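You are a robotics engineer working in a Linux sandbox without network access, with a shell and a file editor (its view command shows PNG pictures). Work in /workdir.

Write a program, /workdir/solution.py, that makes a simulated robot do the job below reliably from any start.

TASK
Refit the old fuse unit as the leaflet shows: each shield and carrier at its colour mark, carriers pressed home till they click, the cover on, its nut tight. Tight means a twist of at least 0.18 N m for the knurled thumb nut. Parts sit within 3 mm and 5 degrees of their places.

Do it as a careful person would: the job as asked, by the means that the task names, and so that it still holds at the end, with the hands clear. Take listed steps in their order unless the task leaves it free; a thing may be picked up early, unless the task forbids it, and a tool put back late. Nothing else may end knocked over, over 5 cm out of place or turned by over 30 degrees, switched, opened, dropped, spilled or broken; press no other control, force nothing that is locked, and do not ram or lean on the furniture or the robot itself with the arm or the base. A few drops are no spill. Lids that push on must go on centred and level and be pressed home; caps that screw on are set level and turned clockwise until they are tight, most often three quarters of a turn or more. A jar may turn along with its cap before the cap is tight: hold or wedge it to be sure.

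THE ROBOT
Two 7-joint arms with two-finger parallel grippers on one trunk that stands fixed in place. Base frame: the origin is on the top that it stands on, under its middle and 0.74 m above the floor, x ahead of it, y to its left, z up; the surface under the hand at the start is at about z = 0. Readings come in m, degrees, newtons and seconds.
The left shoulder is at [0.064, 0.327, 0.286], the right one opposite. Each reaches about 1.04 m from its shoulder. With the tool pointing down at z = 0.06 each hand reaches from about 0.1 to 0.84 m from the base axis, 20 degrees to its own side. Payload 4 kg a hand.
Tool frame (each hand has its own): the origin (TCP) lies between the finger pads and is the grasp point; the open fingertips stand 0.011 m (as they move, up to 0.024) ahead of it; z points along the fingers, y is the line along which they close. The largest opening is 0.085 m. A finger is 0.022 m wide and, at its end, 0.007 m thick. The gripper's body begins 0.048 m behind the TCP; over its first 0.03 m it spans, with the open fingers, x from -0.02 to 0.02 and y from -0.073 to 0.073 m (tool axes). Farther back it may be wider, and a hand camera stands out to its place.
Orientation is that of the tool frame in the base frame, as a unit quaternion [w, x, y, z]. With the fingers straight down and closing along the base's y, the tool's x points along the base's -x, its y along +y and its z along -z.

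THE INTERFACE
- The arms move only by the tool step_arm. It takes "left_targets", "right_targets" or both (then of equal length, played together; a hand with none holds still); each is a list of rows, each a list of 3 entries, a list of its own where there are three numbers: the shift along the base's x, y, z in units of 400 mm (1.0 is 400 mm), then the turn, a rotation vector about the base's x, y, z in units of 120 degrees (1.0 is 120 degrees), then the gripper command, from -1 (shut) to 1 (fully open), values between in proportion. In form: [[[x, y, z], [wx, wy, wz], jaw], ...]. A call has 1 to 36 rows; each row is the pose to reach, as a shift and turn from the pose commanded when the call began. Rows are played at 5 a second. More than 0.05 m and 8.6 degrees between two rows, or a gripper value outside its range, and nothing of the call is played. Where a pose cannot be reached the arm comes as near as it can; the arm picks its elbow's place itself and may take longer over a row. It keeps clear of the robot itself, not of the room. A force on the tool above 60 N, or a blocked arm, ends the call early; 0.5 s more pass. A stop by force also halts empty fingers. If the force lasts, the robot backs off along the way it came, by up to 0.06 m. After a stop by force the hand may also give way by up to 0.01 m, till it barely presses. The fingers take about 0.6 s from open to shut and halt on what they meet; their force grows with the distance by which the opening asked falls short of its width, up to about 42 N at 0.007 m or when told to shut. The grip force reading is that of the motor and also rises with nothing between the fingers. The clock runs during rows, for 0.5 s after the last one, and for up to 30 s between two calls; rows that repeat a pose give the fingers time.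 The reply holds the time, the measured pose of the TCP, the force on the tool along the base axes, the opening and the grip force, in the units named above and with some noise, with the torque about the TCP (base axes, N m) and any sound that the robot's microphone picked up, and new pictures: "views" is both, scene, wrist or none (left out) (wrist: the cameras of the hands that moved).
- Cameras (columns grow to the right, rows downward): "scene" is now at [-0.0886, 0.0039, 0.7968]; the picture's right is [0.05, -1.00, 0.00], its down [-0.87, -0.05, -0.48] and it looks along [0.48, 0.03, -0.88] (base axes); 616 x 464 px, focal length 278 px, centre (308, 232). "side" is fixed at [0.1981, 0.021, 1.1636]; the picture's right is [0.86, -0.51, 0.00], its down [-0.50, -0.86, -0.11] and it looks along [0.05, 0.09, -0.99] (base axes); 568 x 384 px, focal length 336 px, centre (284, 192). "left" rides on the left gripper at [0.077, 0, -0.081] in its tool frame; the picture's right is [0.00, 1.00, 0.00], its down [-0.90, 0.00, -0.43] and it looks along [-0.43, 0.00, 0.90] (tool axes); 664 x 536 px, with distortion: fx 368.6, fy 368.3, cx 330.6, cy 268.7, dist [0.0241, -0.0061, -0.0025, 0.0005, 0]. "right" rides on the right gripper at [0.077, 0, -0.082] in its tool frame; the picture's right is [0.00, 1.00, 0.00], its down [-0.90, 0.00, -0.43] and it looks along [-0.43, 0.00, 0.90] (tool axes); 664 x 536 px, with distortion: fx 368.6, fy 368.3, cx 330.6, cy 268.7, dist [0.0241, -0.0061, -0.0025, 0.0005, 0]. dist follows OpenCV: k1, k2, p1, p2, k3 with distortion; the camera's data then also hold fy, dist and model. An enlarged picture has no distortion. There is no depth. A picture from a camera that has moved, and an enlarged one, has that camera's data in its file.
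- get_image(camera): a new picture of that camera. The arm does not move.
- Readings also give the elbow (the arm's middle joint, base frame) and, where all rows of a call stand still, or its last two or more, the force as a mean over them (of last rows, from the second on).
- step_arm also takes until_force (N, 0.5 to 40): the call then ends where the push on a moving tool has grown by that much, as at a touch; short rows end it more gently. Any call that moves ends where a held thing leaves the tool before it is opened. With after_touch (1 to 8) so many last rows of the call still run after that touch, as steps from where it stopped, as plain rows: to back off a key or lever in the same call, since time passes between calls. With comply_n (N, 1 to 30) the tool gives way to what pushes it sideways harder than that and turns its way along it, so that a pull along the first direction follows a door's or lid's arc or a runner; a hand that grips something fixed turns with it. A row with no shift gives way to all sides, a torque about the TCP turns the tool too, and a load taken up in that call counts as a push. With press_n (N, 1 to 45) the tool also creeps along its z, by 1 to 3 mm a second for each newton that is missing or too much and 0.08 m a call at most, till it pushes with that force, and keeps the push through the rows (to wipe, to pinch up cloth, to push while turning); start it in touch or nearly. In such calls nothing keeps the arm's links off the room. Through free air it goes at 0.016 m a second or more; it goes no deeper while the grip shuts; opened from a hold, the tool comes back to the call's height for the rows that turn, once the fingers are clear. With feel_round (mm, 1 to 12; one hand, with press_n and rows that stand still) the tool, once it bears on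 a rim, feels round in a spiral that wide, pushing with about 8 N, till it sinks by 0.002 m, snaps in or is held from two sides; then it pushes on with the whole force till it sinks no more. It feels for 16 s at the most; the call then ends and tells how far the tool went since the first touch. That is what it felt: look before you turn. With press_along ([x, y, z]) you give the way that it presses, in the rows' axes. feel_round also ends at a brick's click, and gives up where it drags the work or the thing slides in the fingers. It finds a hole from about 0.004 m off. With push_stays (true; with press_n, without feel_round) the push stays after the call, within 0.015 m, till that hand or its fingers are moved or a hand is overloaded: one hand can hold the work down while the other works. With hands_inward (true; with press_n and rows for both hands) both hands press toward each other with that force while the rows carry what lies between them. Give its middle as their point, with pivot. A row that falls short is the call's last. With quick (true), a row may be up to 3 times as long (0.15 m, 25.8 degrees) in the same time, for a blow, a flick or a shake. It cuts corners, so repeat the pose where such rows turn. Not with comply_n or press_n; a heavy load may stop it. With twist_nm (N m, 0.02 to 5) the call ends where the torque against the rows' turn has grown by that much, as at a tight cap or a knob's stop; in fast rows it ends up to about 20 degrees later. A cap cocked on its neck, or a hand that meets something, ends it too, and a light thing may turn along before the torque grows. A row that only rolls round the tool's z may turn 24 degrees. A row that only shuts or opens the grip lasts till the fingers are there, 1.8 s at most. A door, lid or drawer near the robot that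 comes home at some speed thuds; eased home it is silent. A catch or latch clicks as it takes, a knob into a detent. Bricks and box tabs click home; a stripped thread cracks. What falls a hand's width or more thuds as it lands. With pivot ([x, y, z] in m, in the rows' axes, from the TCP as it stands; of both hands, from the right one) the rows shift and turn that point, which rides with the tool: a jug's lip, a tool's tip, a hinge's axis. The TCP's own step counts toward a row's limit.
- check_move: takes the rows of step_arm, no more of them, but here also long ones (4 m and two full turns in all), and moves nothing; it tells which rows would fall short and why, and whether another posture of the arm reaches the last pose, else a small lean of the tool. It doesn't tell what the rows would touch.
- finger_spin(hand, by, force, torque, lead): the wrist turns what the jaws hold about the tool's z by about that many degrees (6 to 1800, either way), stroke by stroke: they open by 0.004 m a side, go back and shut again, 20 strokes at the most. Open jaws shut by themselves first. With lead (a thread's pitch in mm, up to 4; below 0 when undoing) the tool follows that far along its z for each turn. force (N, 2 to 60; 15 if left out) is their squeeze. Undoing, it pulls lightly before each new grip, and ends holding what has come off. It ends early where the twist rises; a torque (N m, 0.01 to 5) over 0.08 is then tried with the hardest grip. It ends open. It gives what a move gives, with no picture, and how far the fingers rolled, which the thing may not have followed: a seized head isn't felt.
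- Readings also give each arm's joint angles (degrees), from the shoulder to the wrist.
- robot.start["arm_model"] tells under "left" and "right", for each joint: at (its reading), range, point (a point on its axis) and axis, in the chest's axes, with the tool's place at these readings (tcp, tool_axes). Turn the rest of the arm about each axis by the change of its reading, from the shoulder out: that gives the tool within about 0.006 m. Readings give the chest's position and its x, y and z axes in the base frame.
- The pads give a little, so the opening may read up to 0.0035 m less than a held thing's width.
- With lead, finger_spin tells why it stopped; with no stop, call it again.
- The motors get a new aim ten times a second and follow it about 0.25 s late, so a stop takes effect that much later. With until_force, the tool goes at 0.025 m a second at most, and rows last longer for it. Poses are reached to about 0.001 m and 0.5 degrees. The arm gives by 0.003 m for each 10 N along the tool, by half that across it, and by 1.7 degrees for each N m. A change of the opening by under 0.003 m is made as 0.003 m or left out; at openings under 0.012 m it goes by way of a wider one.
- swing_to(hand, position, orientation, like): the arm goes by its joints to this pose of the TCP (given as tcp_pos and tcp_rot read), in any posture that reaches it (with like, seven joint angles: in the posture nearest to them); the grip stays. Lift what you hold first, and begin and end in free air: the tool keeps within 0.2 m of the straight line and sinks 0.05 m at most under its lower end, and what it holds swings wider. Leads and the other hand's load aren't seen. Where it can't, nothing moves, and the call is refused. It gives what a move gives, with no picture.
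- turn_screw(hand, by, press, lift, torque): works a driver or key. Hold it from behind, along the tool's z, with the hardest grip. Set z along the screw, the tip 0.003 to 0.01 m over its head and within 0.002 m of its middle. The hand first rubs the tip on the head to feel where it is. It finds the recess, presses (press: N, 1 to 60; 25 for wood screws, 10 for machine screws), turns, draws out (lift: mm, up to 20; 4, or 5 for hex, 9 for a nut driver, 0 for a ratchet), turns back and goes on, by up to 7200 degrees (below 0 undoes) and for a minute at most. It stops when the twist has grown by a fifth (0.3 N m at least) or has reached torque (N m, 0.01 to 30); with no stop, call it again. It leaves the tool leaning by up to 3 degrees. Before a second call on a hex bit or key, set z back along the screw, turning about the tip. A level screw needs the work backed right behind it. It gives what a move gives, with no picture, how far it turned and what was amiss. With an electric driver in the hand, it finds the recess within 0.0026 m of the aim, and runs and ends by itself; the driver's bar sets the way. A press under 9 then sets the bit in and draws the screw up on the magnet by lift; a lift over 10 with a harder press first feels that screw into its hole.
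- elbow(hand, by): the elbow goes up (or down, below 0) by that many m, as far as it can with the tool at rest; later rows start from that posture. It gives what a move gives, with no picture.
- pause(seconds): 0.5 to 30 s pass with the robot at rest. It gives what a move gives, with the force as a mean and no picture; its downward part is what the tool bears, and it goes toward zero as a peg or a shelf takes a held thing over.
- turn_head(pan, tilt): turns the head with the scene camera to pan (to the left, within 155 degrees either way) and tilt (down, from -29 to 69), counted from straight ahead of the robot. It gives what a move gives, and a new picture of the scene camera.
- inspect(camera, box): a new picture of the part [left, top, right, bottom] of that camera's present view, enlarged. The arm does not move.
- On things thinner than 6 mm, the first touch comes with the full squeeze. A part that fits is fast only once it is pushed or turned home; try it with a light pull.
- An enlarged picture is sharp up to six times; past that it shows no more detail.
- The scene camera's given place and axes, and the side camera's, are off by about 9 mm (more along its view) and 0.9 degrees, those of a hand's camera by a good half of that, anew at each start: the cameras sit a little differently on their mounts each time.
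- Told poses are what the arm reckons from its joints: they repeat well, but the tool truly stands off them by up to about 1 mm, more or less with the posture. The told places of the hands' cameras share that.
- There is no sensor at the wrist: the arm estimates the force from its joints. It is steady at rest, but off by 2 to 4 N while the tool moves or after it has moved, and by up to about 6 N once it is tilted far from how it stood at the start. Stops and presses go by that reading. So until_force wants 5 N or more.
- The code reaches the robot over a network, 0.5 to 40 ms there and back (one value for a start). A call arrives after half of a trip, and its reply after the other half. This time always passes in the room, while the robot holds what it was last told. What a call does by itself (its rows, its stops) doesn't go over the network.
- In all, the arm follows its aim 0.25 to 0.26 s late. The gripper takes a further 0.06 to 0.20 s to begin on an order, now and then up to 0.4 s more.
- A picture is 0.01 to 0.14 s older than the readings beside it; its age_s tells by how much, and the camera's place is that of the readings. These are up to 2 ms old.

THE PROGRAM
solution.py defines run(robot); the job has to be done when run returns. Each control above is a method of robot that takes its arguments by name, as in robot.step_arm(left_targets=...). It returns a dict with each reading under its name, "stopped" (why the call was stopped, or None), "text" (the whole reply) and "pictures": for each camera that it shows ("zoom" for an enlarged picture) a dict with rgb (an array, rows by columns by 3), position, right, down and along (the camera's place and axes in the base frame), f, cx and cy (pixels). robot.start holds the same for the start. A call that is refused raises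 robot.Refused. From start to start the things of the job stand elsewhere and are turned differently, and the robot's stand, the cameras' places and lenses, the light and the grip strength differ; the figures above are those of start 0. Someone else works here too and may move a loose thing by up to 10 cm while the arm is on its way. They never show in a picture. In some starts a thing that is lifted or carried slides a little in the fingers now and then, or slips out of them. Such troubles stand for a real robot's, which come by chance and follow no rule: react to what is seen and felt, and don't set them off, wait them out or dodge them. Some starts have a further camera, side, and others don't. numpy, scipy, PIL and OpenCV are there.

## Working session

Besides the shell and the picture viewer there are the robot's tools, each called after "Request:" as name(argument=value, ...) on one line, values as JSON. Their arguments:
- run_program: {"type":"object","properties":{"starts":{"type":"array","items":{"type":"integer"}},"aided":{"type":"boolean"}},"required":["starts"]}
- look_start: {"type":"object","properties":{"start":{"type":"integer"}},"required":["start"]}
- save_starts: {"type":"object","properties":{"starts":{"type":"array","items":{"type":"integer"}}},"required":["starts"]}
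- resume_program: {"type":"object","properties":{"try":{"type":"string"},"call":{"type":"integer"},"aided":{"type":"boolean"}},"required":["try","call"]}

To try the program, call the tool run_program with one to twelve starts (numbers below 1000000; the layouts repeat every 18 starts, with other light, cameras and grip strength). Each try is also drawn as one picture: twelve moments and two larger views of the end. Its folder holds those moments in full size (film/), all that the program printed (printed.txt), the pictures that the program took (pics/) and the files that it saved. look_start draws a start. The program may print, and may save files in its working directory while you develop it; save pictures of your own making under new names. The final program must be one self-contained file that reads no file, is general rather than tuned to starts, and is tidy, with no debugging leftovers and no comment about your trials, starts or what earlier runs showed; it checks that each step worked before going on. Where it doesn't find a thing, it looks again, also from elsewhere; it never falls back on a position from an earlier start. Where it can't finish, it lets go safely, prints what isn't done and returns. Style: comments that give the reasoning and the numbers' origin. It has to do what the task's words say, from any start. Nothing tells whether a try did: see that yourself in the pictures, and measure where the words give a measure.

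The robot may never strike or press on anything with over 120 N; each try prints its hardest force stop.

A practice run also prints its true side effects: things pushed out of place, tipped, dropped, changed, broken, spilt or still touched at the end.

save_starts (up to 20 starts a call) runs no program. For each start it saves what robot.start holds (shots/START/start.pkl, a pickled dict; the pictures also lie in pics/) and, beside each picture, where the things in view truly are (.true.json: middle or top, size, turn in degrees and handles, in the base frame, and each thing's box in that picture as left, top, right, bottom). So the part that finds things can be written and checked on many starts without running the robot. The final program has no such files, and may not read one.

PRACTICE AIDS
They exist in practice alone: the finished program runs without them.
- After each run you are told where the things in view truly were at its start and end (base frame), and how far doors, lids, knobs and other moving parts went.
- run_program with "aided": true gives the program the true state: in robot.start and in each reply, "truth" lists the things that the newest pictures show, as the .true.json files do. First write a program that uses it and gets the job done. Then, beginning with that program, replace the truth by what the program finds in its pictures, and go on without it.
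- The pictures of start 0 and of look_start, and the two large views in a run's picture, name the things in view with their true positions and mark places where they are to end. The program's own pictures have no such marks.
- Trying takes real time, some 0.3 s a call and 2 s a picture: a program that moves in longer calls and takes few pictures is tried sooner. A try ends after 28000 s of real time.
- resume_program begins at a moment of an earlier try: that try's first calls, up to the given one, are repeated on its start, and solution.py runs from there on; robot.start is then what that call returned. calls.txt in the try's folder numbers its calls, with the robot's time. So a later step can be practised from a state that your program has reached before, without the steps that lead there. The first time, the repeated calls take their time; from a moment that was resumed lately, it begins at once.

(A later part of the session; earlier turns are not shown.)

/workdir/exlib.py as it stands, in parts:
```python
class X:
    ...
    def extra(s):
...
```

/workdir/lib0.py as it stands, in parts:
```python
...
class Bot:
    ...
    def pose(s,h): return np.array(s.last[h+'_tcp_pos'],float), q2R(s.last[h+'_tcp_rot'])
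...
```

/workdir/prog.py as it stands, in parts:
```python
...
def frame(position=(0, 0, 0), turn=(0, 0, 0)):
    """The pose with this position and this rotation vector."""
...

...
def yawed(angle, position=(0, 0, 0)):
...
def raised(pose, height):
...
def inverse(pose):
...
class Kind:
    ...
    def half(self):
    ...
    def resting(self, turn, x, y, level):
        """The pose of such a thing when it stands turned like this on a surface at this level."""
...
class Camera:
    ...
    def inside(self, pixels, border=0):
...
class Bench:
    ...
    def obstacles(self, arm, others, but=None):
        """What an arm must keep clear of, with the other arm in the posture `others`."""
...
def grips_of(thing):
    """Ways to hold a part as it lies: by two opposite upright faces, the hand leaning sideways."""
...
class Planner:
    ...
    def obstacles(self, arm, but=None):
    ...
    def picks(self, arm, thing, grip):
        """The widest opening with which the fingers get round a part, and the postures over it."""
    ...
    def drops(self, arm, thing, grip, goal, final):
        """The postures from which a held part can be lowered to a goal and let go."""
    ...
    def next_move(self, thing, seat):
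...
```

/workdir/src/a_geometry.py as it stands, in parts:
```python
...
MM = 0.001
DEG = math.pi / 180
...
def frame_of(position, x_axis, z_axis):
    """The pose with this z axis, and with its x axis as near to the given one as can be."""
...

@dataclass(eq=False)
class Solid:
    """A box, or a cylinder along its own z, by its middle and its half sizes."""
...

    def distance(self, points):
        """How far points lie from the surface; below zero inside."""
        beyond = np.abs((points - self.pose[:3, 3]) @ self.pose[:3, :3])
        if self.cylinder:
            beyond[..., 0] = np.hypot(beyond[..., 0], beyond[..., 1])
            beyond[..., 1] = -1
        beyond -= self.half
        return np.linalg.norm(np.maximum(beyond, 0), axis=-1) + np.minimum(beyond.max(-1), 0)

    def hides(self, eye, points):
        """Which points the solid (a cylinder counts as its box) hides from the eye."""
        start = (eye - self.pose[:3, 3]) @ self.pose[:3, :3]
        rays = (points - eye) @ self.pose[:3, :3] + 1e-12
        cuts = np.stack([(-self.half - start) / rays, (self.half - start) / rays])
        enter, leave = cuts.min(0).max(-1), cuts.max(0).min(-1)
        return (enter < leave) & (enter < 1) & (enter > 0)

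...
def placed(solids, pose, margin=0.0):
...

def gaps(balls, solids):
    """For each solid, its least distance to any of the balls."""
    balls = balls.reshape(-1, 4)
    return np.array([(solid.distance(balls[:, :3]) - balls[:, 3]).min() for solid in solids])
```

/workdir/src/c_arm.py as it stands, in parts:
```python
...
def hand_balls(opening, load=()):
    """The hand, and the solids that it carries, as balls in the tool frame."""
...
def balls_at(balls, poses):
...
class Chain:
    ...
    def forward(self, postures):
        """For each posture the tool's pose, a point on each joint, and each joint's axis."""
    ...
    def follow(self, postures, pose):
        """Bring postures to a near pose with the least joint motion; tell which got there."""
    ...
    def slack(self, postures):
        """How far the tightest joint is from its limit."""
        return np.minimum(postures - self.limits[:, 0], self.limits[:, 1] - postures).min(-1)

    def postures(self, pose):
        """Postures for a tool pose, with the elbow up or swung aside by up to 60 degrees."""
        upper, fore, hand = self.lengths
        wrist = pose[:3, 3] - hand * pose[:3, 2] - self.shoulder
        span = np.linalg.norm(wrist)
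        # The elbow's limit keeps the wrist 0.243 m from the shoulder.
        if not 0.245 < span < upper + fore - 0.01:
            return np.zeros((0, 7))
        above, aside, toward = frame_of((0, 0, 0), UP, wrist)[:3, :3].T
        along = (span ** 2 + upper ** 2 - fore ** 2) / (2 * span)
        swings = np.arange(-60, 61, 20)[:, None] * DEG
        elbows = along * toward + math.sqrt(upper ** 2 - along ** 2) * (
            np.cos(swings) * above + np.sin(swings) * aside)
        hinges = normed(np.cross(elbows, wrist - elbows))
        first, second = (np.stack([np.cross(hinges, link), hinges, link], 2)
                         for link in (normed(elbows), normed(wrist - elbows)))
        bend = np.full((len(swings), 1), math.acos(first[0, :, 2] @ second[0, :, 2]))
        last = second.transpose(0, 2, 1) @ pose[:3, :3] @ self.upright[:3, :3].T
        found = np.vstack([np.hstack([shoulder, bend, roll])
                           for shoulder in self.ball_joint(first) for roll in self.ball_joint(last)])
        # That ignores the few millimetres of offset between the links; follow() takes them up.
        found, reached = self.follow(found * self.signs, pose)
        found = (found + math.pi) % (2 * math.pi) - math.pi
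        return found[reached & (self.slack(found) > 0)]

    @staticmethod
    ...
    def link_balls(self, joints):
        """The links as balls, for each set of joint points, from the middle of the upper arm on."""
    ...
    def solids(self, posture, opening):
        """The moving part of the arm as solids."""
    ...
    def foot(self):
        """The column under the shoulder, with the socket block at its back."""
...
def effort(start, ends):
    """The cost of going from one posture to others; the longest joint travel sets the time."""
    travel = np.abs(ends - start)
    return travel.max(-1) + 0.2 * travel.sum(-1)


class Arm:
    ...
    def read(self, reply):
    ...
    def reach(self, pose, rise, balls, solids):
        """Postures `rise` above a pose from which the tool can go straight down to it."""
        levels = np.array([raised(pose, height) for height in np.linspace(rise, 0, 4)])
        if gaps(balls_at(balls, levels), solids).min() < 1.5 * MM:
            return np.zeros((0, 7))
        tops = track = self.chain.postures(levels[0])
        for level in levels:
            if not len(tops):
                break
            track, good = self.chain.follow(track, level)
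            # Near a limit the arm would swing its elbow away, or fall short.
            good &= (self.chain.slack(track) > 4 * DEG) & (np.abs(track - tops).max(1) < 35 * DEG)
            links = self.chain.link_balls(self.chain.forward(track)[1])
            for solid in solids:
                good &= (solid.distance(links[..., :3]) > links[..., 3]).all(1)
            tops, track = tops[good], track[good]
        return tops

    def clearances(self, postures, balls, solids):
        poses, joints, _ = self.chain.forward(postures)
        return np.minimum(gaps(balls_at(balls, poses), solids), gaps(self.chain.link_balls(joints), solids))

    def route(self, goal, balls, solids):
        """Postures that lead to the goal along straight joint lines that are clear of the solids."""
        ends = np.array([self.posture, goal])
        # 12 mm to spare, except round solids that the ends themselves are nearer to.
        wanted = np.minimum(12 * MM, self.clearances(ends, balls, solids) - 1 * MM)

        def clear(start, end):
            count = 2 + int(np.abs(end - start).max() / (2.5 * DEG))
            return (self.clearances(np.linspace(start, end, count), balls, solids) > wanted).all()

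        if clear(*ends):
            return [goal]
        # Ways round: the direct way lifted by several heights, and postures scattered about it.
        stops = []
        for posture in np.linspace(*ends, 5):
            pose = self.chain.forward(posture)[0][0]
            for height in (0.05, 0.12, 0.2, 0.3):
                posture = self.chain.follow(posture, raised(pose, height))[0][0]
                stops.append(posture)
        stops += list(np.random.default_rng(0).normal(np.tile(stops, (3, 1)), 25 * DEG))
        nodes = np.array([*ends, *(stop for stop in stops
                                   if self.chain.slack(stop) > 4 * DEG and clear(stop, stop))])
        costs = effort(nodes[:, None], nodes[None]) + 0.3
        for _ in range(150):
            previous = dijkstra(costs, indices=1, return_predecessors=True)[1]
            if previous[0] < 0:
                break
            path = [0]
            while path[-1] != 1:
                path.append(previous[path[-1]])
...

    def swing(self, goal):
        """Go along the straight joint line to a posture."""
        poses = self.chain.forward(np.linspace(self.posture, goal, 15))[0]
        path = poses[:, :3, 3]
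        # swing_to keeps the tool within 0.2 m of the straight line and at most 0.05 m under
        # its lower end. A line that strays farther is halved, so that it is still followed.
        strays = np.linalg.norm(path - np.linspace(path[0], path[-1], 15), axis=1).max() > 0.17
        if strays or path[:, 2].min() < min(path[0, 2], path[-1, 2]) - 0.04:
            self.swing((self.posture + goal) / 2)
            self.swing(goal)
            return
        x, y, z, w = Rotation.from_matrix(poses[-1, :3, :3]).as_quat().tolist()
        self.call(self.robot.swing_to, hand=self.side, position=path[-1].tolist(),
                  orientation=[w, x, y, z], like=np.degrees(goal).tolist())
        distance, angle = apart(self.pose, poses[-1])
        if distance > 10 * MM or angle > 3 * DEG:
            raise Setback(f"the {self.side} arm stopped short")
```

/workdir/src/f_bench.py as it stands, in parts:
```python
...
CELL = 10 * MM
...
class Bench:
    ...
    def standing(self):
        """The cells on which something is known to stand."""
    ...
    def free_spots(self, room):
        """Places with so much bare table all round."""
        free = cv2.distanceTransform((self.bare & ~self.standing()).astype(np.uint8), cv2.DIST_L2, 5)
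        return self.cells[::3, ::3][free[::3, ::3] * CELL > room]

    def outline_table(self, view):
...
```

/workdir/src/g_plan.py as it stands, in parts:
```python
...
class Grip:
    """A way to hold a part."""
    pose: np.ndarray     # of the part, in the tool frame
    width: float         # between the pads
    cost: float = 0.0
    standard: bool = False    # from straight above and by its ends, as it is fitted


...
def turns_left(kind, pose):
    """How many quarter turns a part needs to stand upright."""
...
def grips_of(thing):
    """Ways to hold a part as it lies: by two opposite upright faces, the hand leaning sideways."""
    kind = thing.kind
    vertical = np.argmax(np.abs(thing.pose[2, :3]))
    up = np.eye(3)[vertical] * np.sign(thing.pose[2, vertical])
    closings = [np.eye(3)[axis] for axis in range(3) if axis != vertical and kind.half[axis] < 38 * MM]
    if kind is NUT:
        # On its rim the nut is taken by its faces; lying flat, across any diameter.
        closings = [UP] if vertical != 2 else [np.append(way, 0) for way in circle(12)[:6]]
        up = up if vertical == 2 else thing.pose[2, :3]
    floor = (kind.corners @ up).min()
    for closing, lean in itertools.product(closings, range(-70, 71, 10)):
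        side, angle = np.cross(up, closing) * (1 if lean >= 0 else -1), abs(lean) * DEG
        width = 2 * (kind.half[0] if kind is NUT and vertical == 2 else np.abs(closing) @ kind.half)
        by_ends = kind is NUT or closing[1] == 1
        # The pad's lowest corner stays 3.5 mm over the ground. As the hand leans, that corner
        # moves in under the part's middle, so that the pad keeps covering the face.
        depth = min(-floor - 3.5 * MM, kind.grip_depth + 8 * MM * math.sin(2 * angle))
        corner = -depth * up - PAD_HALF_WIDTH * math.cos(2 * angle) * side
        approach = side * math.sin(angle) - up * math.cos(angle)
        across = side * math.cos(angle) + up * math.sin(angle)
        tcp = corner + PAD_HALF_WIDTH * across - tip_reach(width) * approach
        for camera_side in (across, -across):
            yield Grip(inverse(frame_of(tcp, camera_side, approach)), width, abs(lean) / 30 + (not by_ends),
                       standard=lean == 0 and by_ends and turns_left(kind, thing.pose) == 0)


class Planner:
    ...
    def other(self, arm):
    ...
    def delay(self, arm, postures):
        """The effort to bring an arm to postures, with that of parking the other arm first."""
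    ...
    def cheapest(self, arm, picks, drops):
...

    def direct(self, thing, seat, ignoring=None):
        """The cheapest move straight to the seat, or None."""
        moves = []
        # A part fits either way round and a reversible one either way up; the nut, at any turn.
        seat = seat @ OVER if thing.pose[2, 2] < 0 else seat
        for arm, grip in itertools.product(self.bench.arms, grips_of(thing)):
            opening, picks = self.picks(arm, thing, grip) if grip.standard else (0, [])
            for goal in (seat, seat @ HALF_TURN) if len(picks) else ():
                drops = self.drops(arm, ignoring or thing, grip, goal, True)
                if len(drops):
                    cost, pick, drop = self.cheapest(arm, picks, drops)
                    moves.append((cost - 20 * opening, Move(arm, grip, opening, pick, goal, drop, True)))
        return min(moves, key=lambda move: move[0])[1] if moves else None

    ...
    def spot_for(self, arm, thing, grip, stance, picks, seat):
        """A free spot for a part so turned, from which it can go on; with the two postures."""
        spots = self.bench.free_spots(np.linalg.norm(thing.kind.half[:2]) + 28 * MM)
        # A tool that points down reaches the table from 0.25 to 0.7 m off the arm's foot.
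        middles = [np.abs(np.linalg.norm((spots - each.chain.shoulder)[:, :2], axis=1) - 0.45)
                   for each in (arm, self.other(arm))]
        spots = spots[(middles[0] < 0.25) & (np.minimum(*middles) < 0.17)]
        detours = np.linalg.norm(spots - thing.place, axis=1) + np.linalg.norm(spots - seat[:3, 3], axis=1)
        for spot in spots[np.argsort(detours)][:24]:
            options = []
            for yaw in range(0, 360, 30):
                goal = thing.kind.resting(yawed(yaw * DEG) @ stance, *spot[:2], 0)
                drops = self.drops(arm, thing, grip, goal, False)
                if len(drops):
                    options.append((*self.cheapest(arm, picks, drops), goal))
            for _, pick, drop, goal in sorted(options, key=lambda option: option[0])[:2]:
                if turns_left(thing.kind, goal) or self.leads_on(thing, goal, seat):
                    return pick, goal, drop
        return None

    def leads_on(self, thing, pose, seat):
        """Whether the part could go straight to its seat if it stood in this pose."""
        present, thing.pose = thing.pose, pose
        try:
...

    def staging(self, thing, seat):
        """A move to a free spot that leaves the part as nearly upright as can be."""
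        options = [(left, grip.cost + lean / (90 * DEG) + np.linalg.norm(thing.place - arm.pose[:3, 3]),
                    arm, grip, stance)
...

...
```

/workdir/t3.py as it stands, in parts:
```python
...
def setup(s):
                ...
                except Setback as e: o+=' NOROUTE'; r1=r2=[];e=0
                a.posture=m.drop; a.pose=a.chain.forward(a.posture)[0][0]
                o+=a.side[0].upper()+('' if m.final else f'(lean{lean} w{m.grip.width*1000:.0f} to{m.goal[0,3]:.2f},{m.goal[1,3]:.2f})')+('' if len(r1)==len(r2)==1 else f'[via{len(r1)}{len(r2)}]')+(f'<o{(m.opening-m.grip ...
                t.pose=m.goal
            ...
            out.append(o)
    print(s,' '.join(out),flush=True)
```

```bash
cd /workdir && cat > t4.py <<'E'
from t3 import *
b,p=setup(0)
for a in b.arms: print(np.degrees(p.parked[a])); a.posture=p.parked[a]; a.pose=a.chain.forward(a.posture)[0][0]
a=b.arms[0]; t=[t for t in b.things if t.kind is SHIELD][1]
for g in grips_of(t):
    if g.standard:
        tool=t.pose@inverse(g.pose); print(tool[:3,3]*1000, len(a.chain.postures(raised(tool,.08))), [len(x) if i else x for i,x in enumerate(p.picks(a,t,g))])
        print(np.degrees(a.chain.postures(raised(tool,.08)))[:7].round())
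        seat=b.unit@frame((WAYS[1]*MM,0,SHIELD.seat_height))
        for goal in (seat,seat@HALF_TURN): print(len(p.drops(a,t,g,goal,True)), len(a.chain.postures(goal@inverse(g.pose))))
print(a.clearances(a.posture,hand_balls(.085),p.obstacles(a))*1000)
E
python3 t4.py
```

```text
[-88.63   8.22   0.08  91.45  -0.    80.33  -1.29]
[-88.62   8.24   0.08  91.42  -0.01  80.32  -1.3 ]
[326.   444.    25.51] 25 [0, 0]
[[ -76.   54.  -87.  130.   62.   66. -135.]
 [ -73.   39.  -72.  130.   52.   50. -122.]
 [ -60.   26.  -48.  130.   33.   36. -100.]
 [ -23.   18.    0.  132.    0.   30.  -65.]
 [  15.   23.   50.  133.  -31.   36.  -30.]
 [  30.   36.   77.  133.  -49.   49.   -8.]
 [  33.   50.   93.  133.  -58.   66.    6.]]
19 25
19 25
[326.   444.    25.51] 25 [0, 0]
[[ -76.   54.  -87.  130.   62.   66.   45.]
 [ -73.   39.  -72.  130.   52.   50.   58.]
 [ -60.   26.  -48.  130.   33.   36.   80.]
 [ -23.   18.    0.  132.    0.   30.  115.]
 [  15.   23.   50.  133.  -31.   36.  150.]
 [  30.   36.   77.  133.  -49.   49.  172.]
 [  33.   50.   93.  133.  -58.   66. -174.]]
19 25
19 25
[ 329.03  576.5   481.51  447.11  438.3   283.67  239.73  222.11  332.11   87.11  632.12  692.01  573.23  435.32  453.23  588.57  586.07  477.41  446.39  481.54  532.36  527.95  422.21  430.36
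  435.56  494.31  360.65  455.85  441.4   473.28  576.6   763.41  784.91  796.44  540.26  562.3   568.85  804.48  825.36  836.38  737.23  758.66  767.6   646.68  666.95  647.85  724.47  746.62
  758.67  844.67  702.3   552.03  607.13  913.34  947.74  925.27  914.18 1027.22 1002.17  965.27  961.54  952.01  964.78  961.05  951.52]
```

```bash
cd /workdir && cat > t4.py <<'E'
from t3 import *
b,p=setup(0)
for a in b.arms: a.posture=p.parked[a]; a.pose=a.chain.forward(a.posture)[0][0]
t=[t for t in b.things if t.kind is SHIELD][2]
seat=b.unit@frame((WAYS[1]*MM,0,SHIELD.seat_height))
m=p.next_move(t,seat); a=m.arm; print(a.side,np.degrees(m.pick),np.degrees(m.drop))
S=p.obstacles(a)
for q in np.linspace(a.posture,m.pick,12):
    c=a.clearances(q,hand_balls(.085),S); print(a.chain.forward(q)[0][0,:3,3],np.argmin(c),c.min()*1000)
t0=time.time()
try: print(np.degrees(a.route(m.pick,hand_balls(.085),S)))
except Setback as e: print(e)
print(time.time()-t0)
E
python3 t4.py
```

```text
right [-122.44  -71.17  115.73   44.22   58.64   86.82  -89.56] [-153.53  -59.41  105.31   85.1    57.62   79.45  -14.3 ]
[ 0.07 -0.7   0.34] 12 87.12935352124018
[-0.05 -0.7   0.41] 12 89.25946591671463
[-0.16 -0.65  0.49] 12 88.19719617059762
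[-0.26 -0.54  0.55] 12 83.94667282041202
[-0.33 -0.4   0.6 ] 6 73.60539486998057
[-0.35 -0.23  0.61] 6 12.42994638210293
[-0.34 -0.06  0.59] 6 -94.83987942629076
[-0.28  0.1   0.53] 6 -93.5141050320362
[-0.18  0.22  0.44] 6 3.8678079637368135
[-0.06  0.31  0.33] 51 -89.7235079577701
[0.08 0.34 0.22] 51 -92.28696598693291
[0.22 0.32 0.11] 51 12.779934705158286
no free way for the right arm
5.42323112487793
```

```bash
cd /workdir && python3 - <<'E'
s=open('src/c_arm.py').read()
s=s.replace('''        return found[reached & (self.slack(found) > 0)]
''','''        # Keeping both links' rolls small keeps all postures in one family, with short ways between.
        untwisted = (np.abs(found[:, 2]) < 92 * DEG) & (np.abs(found[:, 4]) < 120 * DEG)
        return found[reached & untwisted & (self.slack(found) > 0)]
''')
s=s.replace('''    """The cost of going from one posture to others; the longest joint travel sets the time."""
    travel = np.abs(ends - start)
    return travel.max(-1) + 0.2 * travel.sum(-1)
''','''    """The cost of going from one posture to others.

    The longest joint travel sets the time; an elbow that ends swung aside costs extra.
    """
    travel = np.abs(ends - start)
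    return travel.max(-1) + 0.2 * travel.sum(-1) + 0.5 * np.abs(ends[..., 2])
''')
open('src/c_arm.py','w').write(s)
s=open('src/g_plan.py').read()
i=s.index("        # A tool that points down reaches the table from 0.25"); j=s.index("        for spot in spots[np.argsort(detours)]")
s=s[:i]+'''        # A tool that points down works easily from 0.28 to 0.62 m off the arm's foot. The arm that
        # takes the part on from the spot is this one, if it reaches the seat.
        def offset(points, each):
            return np.abs(np.linalg.norm((points - each.chain.shoulder)[..., :2], axis=-1) - 0.45)

        taker = arm if offset(seat[:3, 3], arm) < 0.21 else self.other(arm)
        spots = spots[(offset(spots, arm) < 0.3) & (offset(spots, taker) < 0.24)]
        detours = (np.linalg.norm(spots - thing.place, axis=1) + np.linalg.norm(spots - seat[:3, 3], axis=1)
                   + 10 * np.maximum(offset(spots, taker) - 0.17, 0))
'''+s[j:]
s=s.replace("def direct(self, thing, seat, ignoring=None):","def direct(self, thing, seat):").replace("ignoring or thing","thing")
open('src/g_plan.py','w').write(s)
E
(timeout 550 python3 t3.py 0 1 2 3 4 5 6 7 8 > v/p1.txt 2>&1 & sleep 1; timeout 550 python3 t3.py 9 10 11 12 13 14 15 16 17 > v/p2.txt 2>&1; wait); cat v/p1.txt v/p2.txt | sed 's/sh://g; s/ca://g; s/lean/l/g; s/ to0\./ ./g' | cut -c1-520
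```

```text
0 L(l40 w52 .14,0.04)[via22]<o14>L L(l0 w26 .32,0.52)L R[via21] R L(l10 w52 .38,0.31)L R[via21] R[via12] L(l20 w48 .14,0.04)[via13]L(l0 w48 .14,-0.05)[via21]L(l0 w48 .14,0.04)L(l0 w48 .14,-0.05) R[via12] R R(l40 w48 .14,0.04)[via12]R R[via21] co:L[via12] nu:R(l20 w26 .17,0.04)[via12]{4s}R
1 R(l30 w26 .14,0.19)[via21]{25s}R[via12] L L(l30 w52 .44,0.31)L L(l0 w26 .44,0.31)L L(l10 w52 .32,0.43)[via21]L[via12] L L  NOROUTER(l20 w48 .14,0.13)[via00]{12s} NOROUTER[via00]{8s} R L(l0 w48 .14,-0.05)[via21]L(l0 w48 .14,0.04)L(l0 w48 .14,-0.05)L(l0 w48 .14,0.04) L(l0 w48 .17,-0.11)L(l0 w48 .11,-0.05)L(l0 w48 .17,-0.14) NOROUTEL(l20 w48 to-0.01,-0.14)[via00]{14s}  NOROUTEL(l0 w26 .17,-0.08)[via00]{10s}L(l20 w48 .08,-0.08)[via12]{3s}L[via21] co:L[via22] nu:L(l20 w26 .08,-0.14)L
2 L L L L R[via21] R R R(l40 w48 .14,0.01)[via12]R R(l0 w26 .17,-0.62)R(l20 w48 .26,-0.59)[via12]R R(l40 w48 .17,-0.59)[via21]R R R(l0 w22 .44,-0.08)R co:R nu:R
3 L(l30 w26 .14,0.04)L L R[via21] R L(l30 w52 .14,0.04)[via12]L[via21] L L  NOROUTEL(l20 w48 .14,-0.14)[via00]{8s} NOROUTEL[via00]{7s} R R R(l20 w48 .38,-0.38)[via12]{3s}R R co:L nu:R
4 R(l10 w52 .14,0.19)[via22]R[via12] L L(l30 w52 .38,0.52)L L L L L  NOROUTEL(l20 w48 to-0.01,-0.11)[via00]{15s} NOROUTEL[via00]{6s} L  NOROUTEL(l20 w48 to-0.01,-0.14)[via00]{13s} NOROUTEL[via00]{7s} L L co:L[via22] nu:L(l10 w26 .14,-0.11)L
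5 R(l10 w26 .17,0.10)R R R R R(l0 w52 .14,-0.02)[via12]L L R(l20 w48 .44,-0.44)[via12]R[via21]  NOROUTER(l60 w48 .17,-0.59)[via00]{10s}R R(l20 w48 .44,-0.56)[via22]{3s}R[via21] R R  FAIL[ 0.36 -0.46] co:R nu:R
6  FAIL[0.09 0.01] R(l10 w52 .14,0.07)[via22]R R R R(l10 w52 .08,0.13)R R R  NOROUTER(l20 w48 .14,0.10)[via00]{12s} NOROUTER[via00]{6s} R R(l30 w48 .44,-0.26)[via12]{4s}R[via21] R co:R nu:R
7 R(l10 w52 .14,-0.02)[via22]R L R[via21] R R R R  FAIL[ 0.23 -0.38] R(l20 w48 .41,-0.62)[via22]{3s}R[via23] R(l50 w48 .14,0.01)[via22]R R(l20 w48 .29,-0.59)[via12]R[via21] R co:L[via12] nu:R[via12]
8 R(l20 w52 .14,0.19)[via22]R[via23] L L(l20 w52 .20,0.58)L L(l0 w26 .44,0.28)L L L  NOROUTEL(l20 w48 .17,-0.11)[via00]{8s} NOROUTEL[via00]{7s} R(l20 w48 .44,-0.05)[via12]R R R(l20 w48 .44,-0.11)[via12]R[via21] R co:L nu:L(l10 w26 .20,-0.26)L
9  FAIL[0.16 0.33]  FAIL[0.34 0.65] L(l20 w52 .14,0.19)R[via13] L L(l20 w52 .20,0.58)L L L  FAIL[ 0.27 -0.06] L  FAIL[ 0.1  -0.01]  NOROUTEL(l20 w48 to-0.01,-0.14)[via00]{13s} NOROUTEL[via00]{8s} L co:L[via22] nu:L
10 R(l10 w26 .14,-0.02)R[via21] R R R R R R L(l10 w48 .14,-0.17)[via22]{3s}L[via21] R(l20 w48 .56,-0.50)[via12]R[via23] R(l30 w48 .14,-0.05)[via22]{3s}R[via12] R R(l20 w48 .44,-0.50)[via13]{8s}R[via21] co:R[via22] nu:R(l10 w26 .23,-0.59){3s}R
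11 L L L L R(l0 w52 .17,0.07)[via21]L L R(l20 w48 .53,-0.56)[via12]{3s}R[via22] R R R R R(l0 w26 .14,-0.08)[via12]R(l0 w48 .17,0.01){10s}R(l0 w48 .14,-0.08)R(l0 w48 .17,0.01){10s} co:R nu:R
12 R(l10 w52 .32,0.16)R R R R R R R  FAIL[ 0.19 -0.37] R(l0 w48 .41,-0.59)[via21]R(l20 w48 .44,-0.50)[via12]R[via21] R(l10 w48 .44,-0.50)R R R(l0 w48 .44,-0.50){3s}R(l20 w48 .41,-0.59)[via12]{3s}R[via21] co:R[via22] nu:R
13 L L R[via21] R R R R(l0 w22 .14,-0.05)R R(l40 w26 .14,-0.05)<o14>R(l0 w26 .14,0.04) NOROUTER(l20 w48 .20,0.13)[via00]{14s} NOROUTER[via00]{6s} R(l10 w48 .35,-0.59)[via21]R[via12] R(l40 w48 .14,-0.05)[via22]{3s}R(l0 w48 .14,0.04)R(l0 w48 .14,-0.05)R(l0 w48 .14,0.04) R(l20 w48 .17,-0.59)[via22]{4s}R[via21] R<o8> co:R[via22] nu:R[via22]
14 L(l40 w52 .14,0.19)R[via12] L L(l20 w52 .41,0.40)L L(l10 w26 .41,0.40)L L L L L(l10 w48 .17,-0.11)L(l0 w48 .14,-0.02)L(l0 w48 .14,0.07)L(l0 w48 .14,-0.02) L L(l0 w48 .14,-0.11) NOROUTEL(l20 w48 to-0.01,-0.14)[via00]{11s} NOROUTEL[via00]{8s}  NOROUTEL(l20 w48 .14,-0.14)[via00]{10s} NOROUTEL[via00]{7s} L co:L[via22] nu:L
15 L L L L L L R R(l10 w48 .14,-0.05)R R(l0 w48 .53,-0.68)[via21]R(l20 w48 .44,-0.65)[via12]R[via22] R(l20 w48 to-0.01,-0.62)R R(l20 w48 .14,-0.17)[via12]{3s}L[via12]  FAIL[ 0.35 -0.51] co:L[via23] nu:R[via12]
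16 R[via21] R(l20 w52 .14,0.19)[via12]R[via21] R(l40 w52 .14,0.16)R R L(l30 w52 .32,0.22)L[via12] R[via21]  NOROUTEL(l20 w48 .14,-0.08)[via00]{10s} NOROUTEL[via00]{9s}  NOROUTEL(l20 w48 .14,-0.14)[via00]{4s} NOROUTEL[via00]{8s} R(l20 w48 .50,-0.44)[via12]<o8>{3s}R[via23] L(l10 w48 .14,-0.17)[via22]{3s}L R(l10 w22 .44,-0.41)R R(l0 w48 .14,-0.05)[via12]{5s} NOROUTEL(l20 w48 to-0.01,-0.11)[via00]{8s} NOROUTEL[via00]{7s} co:L[via22] nu:R
17 R(l10 w52 .14,0.10)[via21]R L(l10 w52 .41,0.28)L L(l30 w52 .14,0.04)[via21]L R[via21] L L  NOROUTEL(l20 w48 .14,-0.08)[via00]{13s} NOROUTEL[via00]{7s} L  NOROUTEL(l20 w48 .14,-0.11)[via00]{10s} NOROUTEL[via00]{6s} L R(l20 w48 .35,-0.32)R R co:L[via12] nu:R
```

```bash
cd /workdir && python3 - <<'E'
s=open('src/a_geometry.py').read()
i=s.index("    def distance(self, points):"); j=s.index("    def hides(self")
s=s[:i]+'''    def distance(self, points):
        return signed_distance(points, self.pose, self.half, np.asarray(self.cylinder))

'''+s[j:]
s=s.replace('''@dataclass(eq=False)
class Solid:''','''def signed_distance(points, pose, half, cylinder):
    """How far points lie from the surface of a box or a cylinder (or of several); below zero inside."""
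    beyond = np.abs((points - pose[..., None, :3, 3]) @ pose[..., :3, :3])
    beyond[..., 0] = np.where(cylinder[..., None], np.hypot(beyond[..., 0], beyond[..., 1]), beyond[..., 0])
    beyond[..., 1] -= cylinder[..., None] * 10
    beyond -= half[..., None, :]
    return np.linalg.norm(np.maximum(beyond, 0), axis=-1) + np.minimum(beyond.max(-1), 0)


@dataclass(eq=False)
class Solid:''')
s=s.replace('''    def distance(self, points):
        return signed_distance(points, self.pose, self.half, np.asarray(self.cylinder))
''','''    def distance(self, point):
        return signed_distance(point, self.pose, self.half, np.asarray(self.cylinder))[0]
''')
i=s.index("def gaps(balls")
s=s[:i]+'''def gaps(clusters, solids):
    """For each solid and each cluster of balls, the least distance; over 30 mm, a lower bound."""
    shapes = [np.array([getattr(solid, name) for solid in solids]) for name in ("pose", "half", "cylinder")]
    middles = clusters[..., :3].mean(1)
    bounds = (np.linalg.norm(clusters[..., :3] - middles[:, None], axis=2) + clusters[..., 3]).max(1)
    least = signed_distance(middles, *shapes) - bounds
    solid, cluster = np.nonzero(least < 30 * MM)
    near = signed_distance(clusters[cluster, :, :3], *(shape[solid] for shape in shapes))
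    least[solid, cluster] = (near - clusters[cluster, :, 3]).min(1)
    return least
'''
open('src/a_geometry.py','w').write(s)
s=open('src/c_arm.py').read()
s=s.replace('''            links = self.chain.link_balls(self.chain.forward(track)[1])
            for solid in solids:
                good &= (solid.distance(links[..., :3]) > links[..., 3]).all(1)
''','''            good &= gaps(self.chain.link_balls(self.chain.forward(track)[1]), solids).min(0) > 0
''')
s=s.replace('''        poses, joints, _ = self.chain.forward(postures)
        return np.minimum(gaps(balls_at(balls, poses), solids), gaps(self.chain.link_balls(joints), solids))
''','''        """For each posture and each solid, how far the arm stays from it."""
        poses, joints, _ = self.chain.forward(postures)
        return np.minimum(gaps(balls_at(balls, poses), solids), gaps(self.chain.link_balls(joints), solids)).T
''')
s=s.replace("self.clearances(ends, balls, solids) - 1 * MM)","self.clearances(ends, balls, solids).min(0) - 1 * MM)")
s=s.replace('''        """How far the tightest joint is from its limit."""
        return np.minimum(postures - self.limits[:, 0], self.limits[:, 1] - postures).min(-1)
''','''        """How far the tightest joint is from where it should stop.

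        Near a limit the arm would swing its elbow elsewhere, so 4 degrees are kept from it.
        The elbow's bend follows from the reach alone, and may come closer.
        """
        spare = np.minimum(postures - self.limits[:, 0], self.limits[:, 1] - postures)
        return (spare - np.array([4, 4, 4, 0.7, 4, 4, 4]) * DEG).min(-1)
''')
s=s.replace('''            # Near a limit the arm would swing its elbow away, or fall short.
            good &= (self.chain.slack(track) > 4 * DEG)''','''            good &= (self.chain.slack(track) > 0)''').replace("self.chain.slack(stop) > 4 * DEG","self.chain.slack(stop) > 0")
open('src/c_arm.py','w').write(s)
s=open('src/g_plan.py').read()
s=s.replace('''            yield Grip(inverse(frame_of(tcp, camera_side, approach)), width, abs(lean) / 30 + (not by_ends),
                       standard=lean == 0 and by_ends and turns_left(kind, thing.pose) == 0)
''','''            yield Grip(inverse(frame_of(tcp, camera_side, approach)), width, angle, by_ends)
''').replace('''    cost: float = 0.0
    standard: bool = False    # from straight above and by its ends, as it is fitted
''','''    lean: float          # of the hand, as the part is taken
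    by_ends: bool        # along its y, as it must be held to be fitted
''')
s=s.replace("opening, picks = self.picks(arm, thing, grip) if grip.standard else (0, [])","opening, picks = self.picks(arm, thing, grip) if grip.by_ends and grip.lean == 0 else (0, [])")
s=s.replace('''        moves = []
''','''        if turns_left(thing.kind, thing.pose):
            return None
        moves = []
''')
s=s.replace("grip.cost + lean / (90 * DEG) + np.linalg.norm(thing.place - arm.pose[:3, 3]),","max(grip.lean, lean) + 0.5 * (not grip.by_ends) + self.delay(arm, arm.posture) / 8,")
open('src/g_plan.py','w').write(s)
E
cat > t4.py <<'E'
from t3 import *
b,p=setup(1)
for a in b.arms: a.posture=p.parked[a]; a.pose=a.chain.forward(a.posture)[0][0]
t=[t for t in b.things if t.kind is CARRIER][1]
seat=b.unit@frame((WAYS[1]*MM,0,CARRIER.seat_height))
t0=time.time();m=p.next_move(t,seat); a=m.arm; print(a.side,np.degrees(m.pick),np.degrees(m.drop),m.grip.lean/DEG,m.goal[:3,3],time.time()-t0)
S=p.obstacles(a,t); B=hand_balls(.048,placed(CARRIER.solids,m.grip.pose)); a.posture=m.pick
for q in np.linspace(a.posture,m.drop,8):
    c=a.clearances(q,B,S)[0]; print(a.chain.forward(q)[0][0,:3,3],np.argmin(c),c.min()*1000)
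t0=time.time()
try: print(np.degrees(a.route(m.drop,B,S)))
except Setback as e: print(e)
print(time.time()-t0)
E
python3 t4.py
```

```text
right [ 54.6   56.95 -49.64  82.81  33.91  89.48 157.65] [136.89  60.13  23.16  79.63  29.21  80.1   44.49] 29.999999999999996 [0.02 0.13 0.03] 0.7027673721313477
[0.15 0.05 0.11] 48 12.941636476511947
[0.13 0.05 0.08] 48 -34.27641714502285
[0.11 0.05 0.06] 48 -43.34959780189582
[0.1  0.06 0.05] 48 -13.104460262330115
[0.08 0.07 0.06] 5 -28.461539789906993
[0.06 0.09 0.07] 5 -89.74715957933329
[0.04 0.11 0.09] 5 -19.74853165706203
[0.   0.13 0.12] 4 33.791610088758084
no free way for the right arm
1.6895387172698975
```

```bash
cd /workdir && python3 - <<'E'
s=open('src/c_arm.py').read()
s=s.replace('''    def route(self, goal, balls, solids):
        """Postures that lead to the goal along straight joint lines that are clear of the solids."""
        ends = np.array([self.posture, goal])
''','''    def route(self, start, goal, balls, solids):
        """Postures that lead to the goal along straight joint lines clear of the solids, or None."""
        ends = np.array([start, goal])
''')
i=s.index("        def clear(start, end):"); j=s.index("    def swing(self")
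s=s[:i]+'''        def clear(first, last):
            count = 2 + int(np.abs(last - first).max() / (2 * DEG))
            return (self.clearances(np.linspace(first, last, count), balls, solids) > wanted).all()

        if clear(start, goal):
            return [goal]
        # Ways round: the direct way lifted by several heights, and postures scattered about those.
        stops = []
        for posture in np.linspace(start, goal, 5):
            pose = self.chain.forward(posture)[0][0]
            for height in (0.04, 0.09, 0.16, 0.25):
                posture = self.chain.follow(posture, raised(pose, height))[0][0]
                stops.append(posture)
        scatter = np.random.default_rng(0).normal
        stops = np.vstack([stops, *(scatter(stops, size * DEG) for size in (8, 15, 25, 35))])
        stops = stops[(self.chain.slack(stops) > 0) & (self.clearances(stops, balls, solids) > wanted).all(1)]
        nodes = np.vstack([ends, stops])
        costs = effort(nodes[:, None], nodes[None]) ** 1.2 + 0.5
        for _ in range(250):
            previous = dijkstra(costs, indices=1, return_predecessors=True)[1]
            if previous[0] < 0:
                break
            path = [0]
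            while path[-1] != 1:
                path.append(previous[path[-1]])
            blocked = next((leg for leg in zip(path, path[1:]) if not clear(*nodes[list(leg)])), None)
            if blocked is None:
                return list(nodes[path[1:]])
            costs[blocked] = costs[blocked[::-1]] = np.inf
        return None

'''+s[j:]
open('src/c_arm.py','w').write(s)
s=open('src/f_bench.py').read()
s=s.replace('''        """Places with so much bare table all round."""
        free = cv2.distanceTransform((self.bare & ~self.standing()).astype(np.uint8), cv2.DIST_L2, 5)
        return self.cells[::3, ::3][free[::3, ::3] * CELL > room]
''','''        """Places with so much bare table all round, and the room that each really has."""
        free = CELL * cv2.distanceTransform((self.bare & ~self.standing()).astype(np.uint8), cv2.DIST_L2, 5)
        spots, free = self.cells[::4, ::4], free[::4, ::4]
        return spots[free > room], free[free > room]
''')
open('src/f_bench.py','w').write(s)
s=open('src/g_plan.py').read()
i=s.index("        spots = self.bench.free_spots("); j=s.index("    def leads_on")
s=s[:i]+'''        spots, room = self.bench.free_spots(np.linalg.norm(thing.kind.half[:2]) + 25 * MM)

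        def awkward(points, each):
            """How far places lie outside the ring, 0.28 to 0.62 m from its foot, that suits an arm."""
            span = np.linalg.norm((points - each.chain.shoulder)[..., :2], axis=-1)
            return np.maximum(np.abs(span - 0.45) - 0.17, 0)

        taker = min((arm, self.other(arm)), key=lambda each: max(awkward(seat[:3, 3], each), 0.05))
        # Best is a spot on the way, with room round it, that suits both arms and isn't by the mast.
        costs = (np.linalg.norm(spots - thing.place, axis=1) + np.linalg.norm(spots - seat[:3, 3], axis=1) / 2
                 + 5 * np.maximum(0.11 - room, 0) + 4 * awkward(spots, arm) + 10 * awkward(spots, taker)
                 + 5 * np.maximum(0.13 - spots[:, 0], 0))
        load = hand_balls(grip.width, placed(thing.kind.solids, grip.pose))
        for spot in spots[np.argsort(costs)][:20]:
            options = []
            for yaw in range(0, 360, 30):
                goal = thing.kind.resting(yawed(yaw * DEG) @ stance, *spot[:2], 0)
                drops = self.drops(arm, thing, grip, goal, False)
                if len(drops):
                    options.append((*self.cheapest(arm, picks, drops), goal))
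            for _, pick, drop, goal in sorted(options, key=lambda option: option[0])[:2]:
                if ((turns_left(thing.kind, goal) or self.leads_on(thing, goal, seat))
                        and arm.route(pick, drop, load, self.obstacles(arm, but=thing))):
                    return pick, goal, drop
        return None

'''+s[j:]
open('src/g_plan.py','w').write(s)
s=open('t3.py').read()
i=s.index("                try:\n                    r1="); j=s.index("                a.posture=m.drop; a.pose")
s=s[:i]+'''                r1=a.route(a.posture,m.pick,hand_balls(.085),p.obstacles(a)) or []; r2=a.route(m.pick,m.drop,hand_balls(m.grip.width,placed(k.solids,m.grip.pose)),p.obstacles(a,t)) or []
                for q in r1+r2: TT+=np.abs(q-a.posture).max()/DEG/20+1; a.posture=q
'''+s[j:]
s=s.replace("out=[]","out=[]; TT=0").replace("print(s,' '.join(out)","print(s,round(TT),' '.join(out)").replace("'' if len(r1)==len(r2)==1 else f'[via{len(r1)}{len(r2)}]'","'' if 0<len(r1)<3 and 0<len(r2)<3 else f'[via{len(r1)}{len(r2)}]'").replace(">2.5",">4")
open('t3.py','w').write(s)
E
cat > plan_all.sh <<'E'
(timeout 550 python3 t3.py 0 1 2 3 4 5 6 7 8 > v/p1.txt 2>&1 & sleep 1; timeout 550 python3 t3.py 9 10 11 12 13 14 15 16 17 > v/p2.txt 2>&1; wait); cat v/p1.txt v/p2.txt | sed 's/sh://g; s/ca://g; s/lean/l/g; s/ to0\./ ./g; s/ w48//g' | cut -c1-420
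E
bash plan_all.sh
```

```text
0 206 L(l40 w52 .14,0.06)<o14>L L(l0 w26 .30,0.58)L R R L(l10 w52 .30,0.58)L R R L(l20 .14,0.06)L(l0 .14,-0.06)L(l0 .14,0.06)L(l0 .14,-0.06) R R R(l50 .14,0.06)R R co:L[via13] nu:L(l20 w26 .22,-0.26)L
1 245 L(l30 w26 .42,0.30)L L L(l20 w52 .38,0.58)L L(l0 w26 .38,0.58)L L L L R(l30 .14,0.14)R R R(l10 .14,-0.02)R(l0 .14,0.10)R(l0 .14,-0.02)R(l0 .14,0.10) R(l10 .42,-0.34)R(l50 .38,-0.46)R R(l0 w26 .38,-0.34)R(l40 .54,-0.34)R co:L nu:L(l20 w26 .14,-0.14)L
2 184 L L L L R R R R(l40 .14,0.02)R R(l0 w26 .14,-0.66)R(l50 .18,-0.78)R R(l50 .14,-0.62)R R R(l0 w22 .46,-0.62)R[via13] co:R nu:R
3 163 L(l30 w26 .14,0.06)L L R R L(l30 w52 .30,0.50)L L L L(l50 .14,-0.18)L R R R(l50 .42,-0.42)R R co:L nu:R
4 195 R(l10 w52 .14,0.18)[via23]R L L(l30 w52 .14,0.66)L L L L L L(l40 .18,-0.22)L L L(l20 .22,-0.26)L L L co:L[via23] nu:L(l10 w26 .14,-0.10)L
5 179 L(l10 w26 .14,-0.14)L L L L L[via32] L R(l20 .62,-0.58)R R(l50 .14,-0.62)[via02]{22s}R R(l30 .58,-0.58)R[via13] R R R co:R nu:R
6 153  FAIL[0.09 0.01] R(l10 w52 .18,0.22)[via32]R R R R(l10 w52 .14,0.18)R R R R(l50 .14,0.10)R R R(l50 .26,-0.58)R R co:R nu:R
7 162 R(l10 w52 .14,-0.02)R L L L L L R  FAIL[ 0.23 -0.38] R(l40 .46,-0.66)R[via13] R(l50 .14,-0.74)R R(l50 .14,-0.74)R R co:L nu:R
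8 199 R(l20 w52 .14,0.18)[via23]R L L(l10 w52 .22,0.58)L L(l0 w26 .22,0.58)L L L L(l50 .14,-0.14)L R(l20 .58,-0.22)R R R(l50 .42,-0.34)R R co:L nu:L(l10 w26 .14,-0.18)L
9 167 L(l40 w52 .22,0.62)L L L(l20 w52 .22,0.66)L L L L L L L  FAIL[ 0.1  -0.01] L(l50 .18,-0.22)L L co:L nu:L
10 202 L(l10 w26 .14,-0.06)L L R R R R R R(l20 .14,-0.06)R R(l50 .58,-0.58)[via32]R R(l30 .18,-0.66)R R R(l30 .50,-0.54)R co:R nu:R
11 184 L L L L R R R(l50 .62,-0.54)R[via13] R R R R R(l0 w26 .54,-0.54)R(l0 .46,-0.66)R(l40 .50,-0.54)R co:R nu:R
12 164 L(l10 w52 .14,-0.10)L L L L R R R  FAIL[ 0.19 -0.37] R(l0 .46,-0.66)R(l40 .58,-0.58)R R R R(l0 .50,-0.58)R(l50 .38,-0.66)R co:R nu:R
13 226 L L R R R R R(l0 w22 .46,-0.62)R[via23] R(l40 w26 .14,-0.06)<o14>R(l0 .14,0.14)R(l0 .22,0.26)L(l50 .30,0.14) R(l10 .46,-0.62)R[via13] R(l40 .14,-0.62)L(l60 .14,-0.14)[via23]L R(l50 .14,-0.62)R R<o8> co:R nu:R
14 214 L(l30 w52 .14,0.62)L L L(l10 w52 .14,0.62)L L(l0 w26 .42,0.38)L L L L L(l10 .18,-0.14)L(l0 .14,-0.02)L(l0 .18,-0.14)L(l0 .14,-0.02) L L(l0 .18,-0.14)L(l40 .22,-0.22)L L(l50 .18,-0.14)L L co:L nu:L
15 184 L L L L L L R R R(l0 .58,-0.66)R(l0 .46,-0.70)R(l20 .58,-0.66)R[via23] R(l50 .14,-0.70)R R(l50 .18,-0.74)R R co:R[via23] nu:R
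16 266 R R(l20 w52 .14,0.14)R R(l40 w52 .14,0.14)R R L(l30 w52 .34,0.30)L R R(l20 .58,-0.46)R[via23] R(l40 .14,0.06)R R(l50 .42,-0.54)<o14>R L(l10 .14,-0.18)L R(l10 .42,-0.54)R R(l0 .14,-0.06)L(l20 .34,0.26)[via14]{36s}L co:L[via23] nu:R
17 184 R(l10 w52 .14,0.10)R L L(l30 w52 .14,0.06)L L L L L(l40 .34,0.38){6s}L L L(l50 .14,-0.06)L L R(l50 .46,-0.42)R R co:L[via13] nu:R
```

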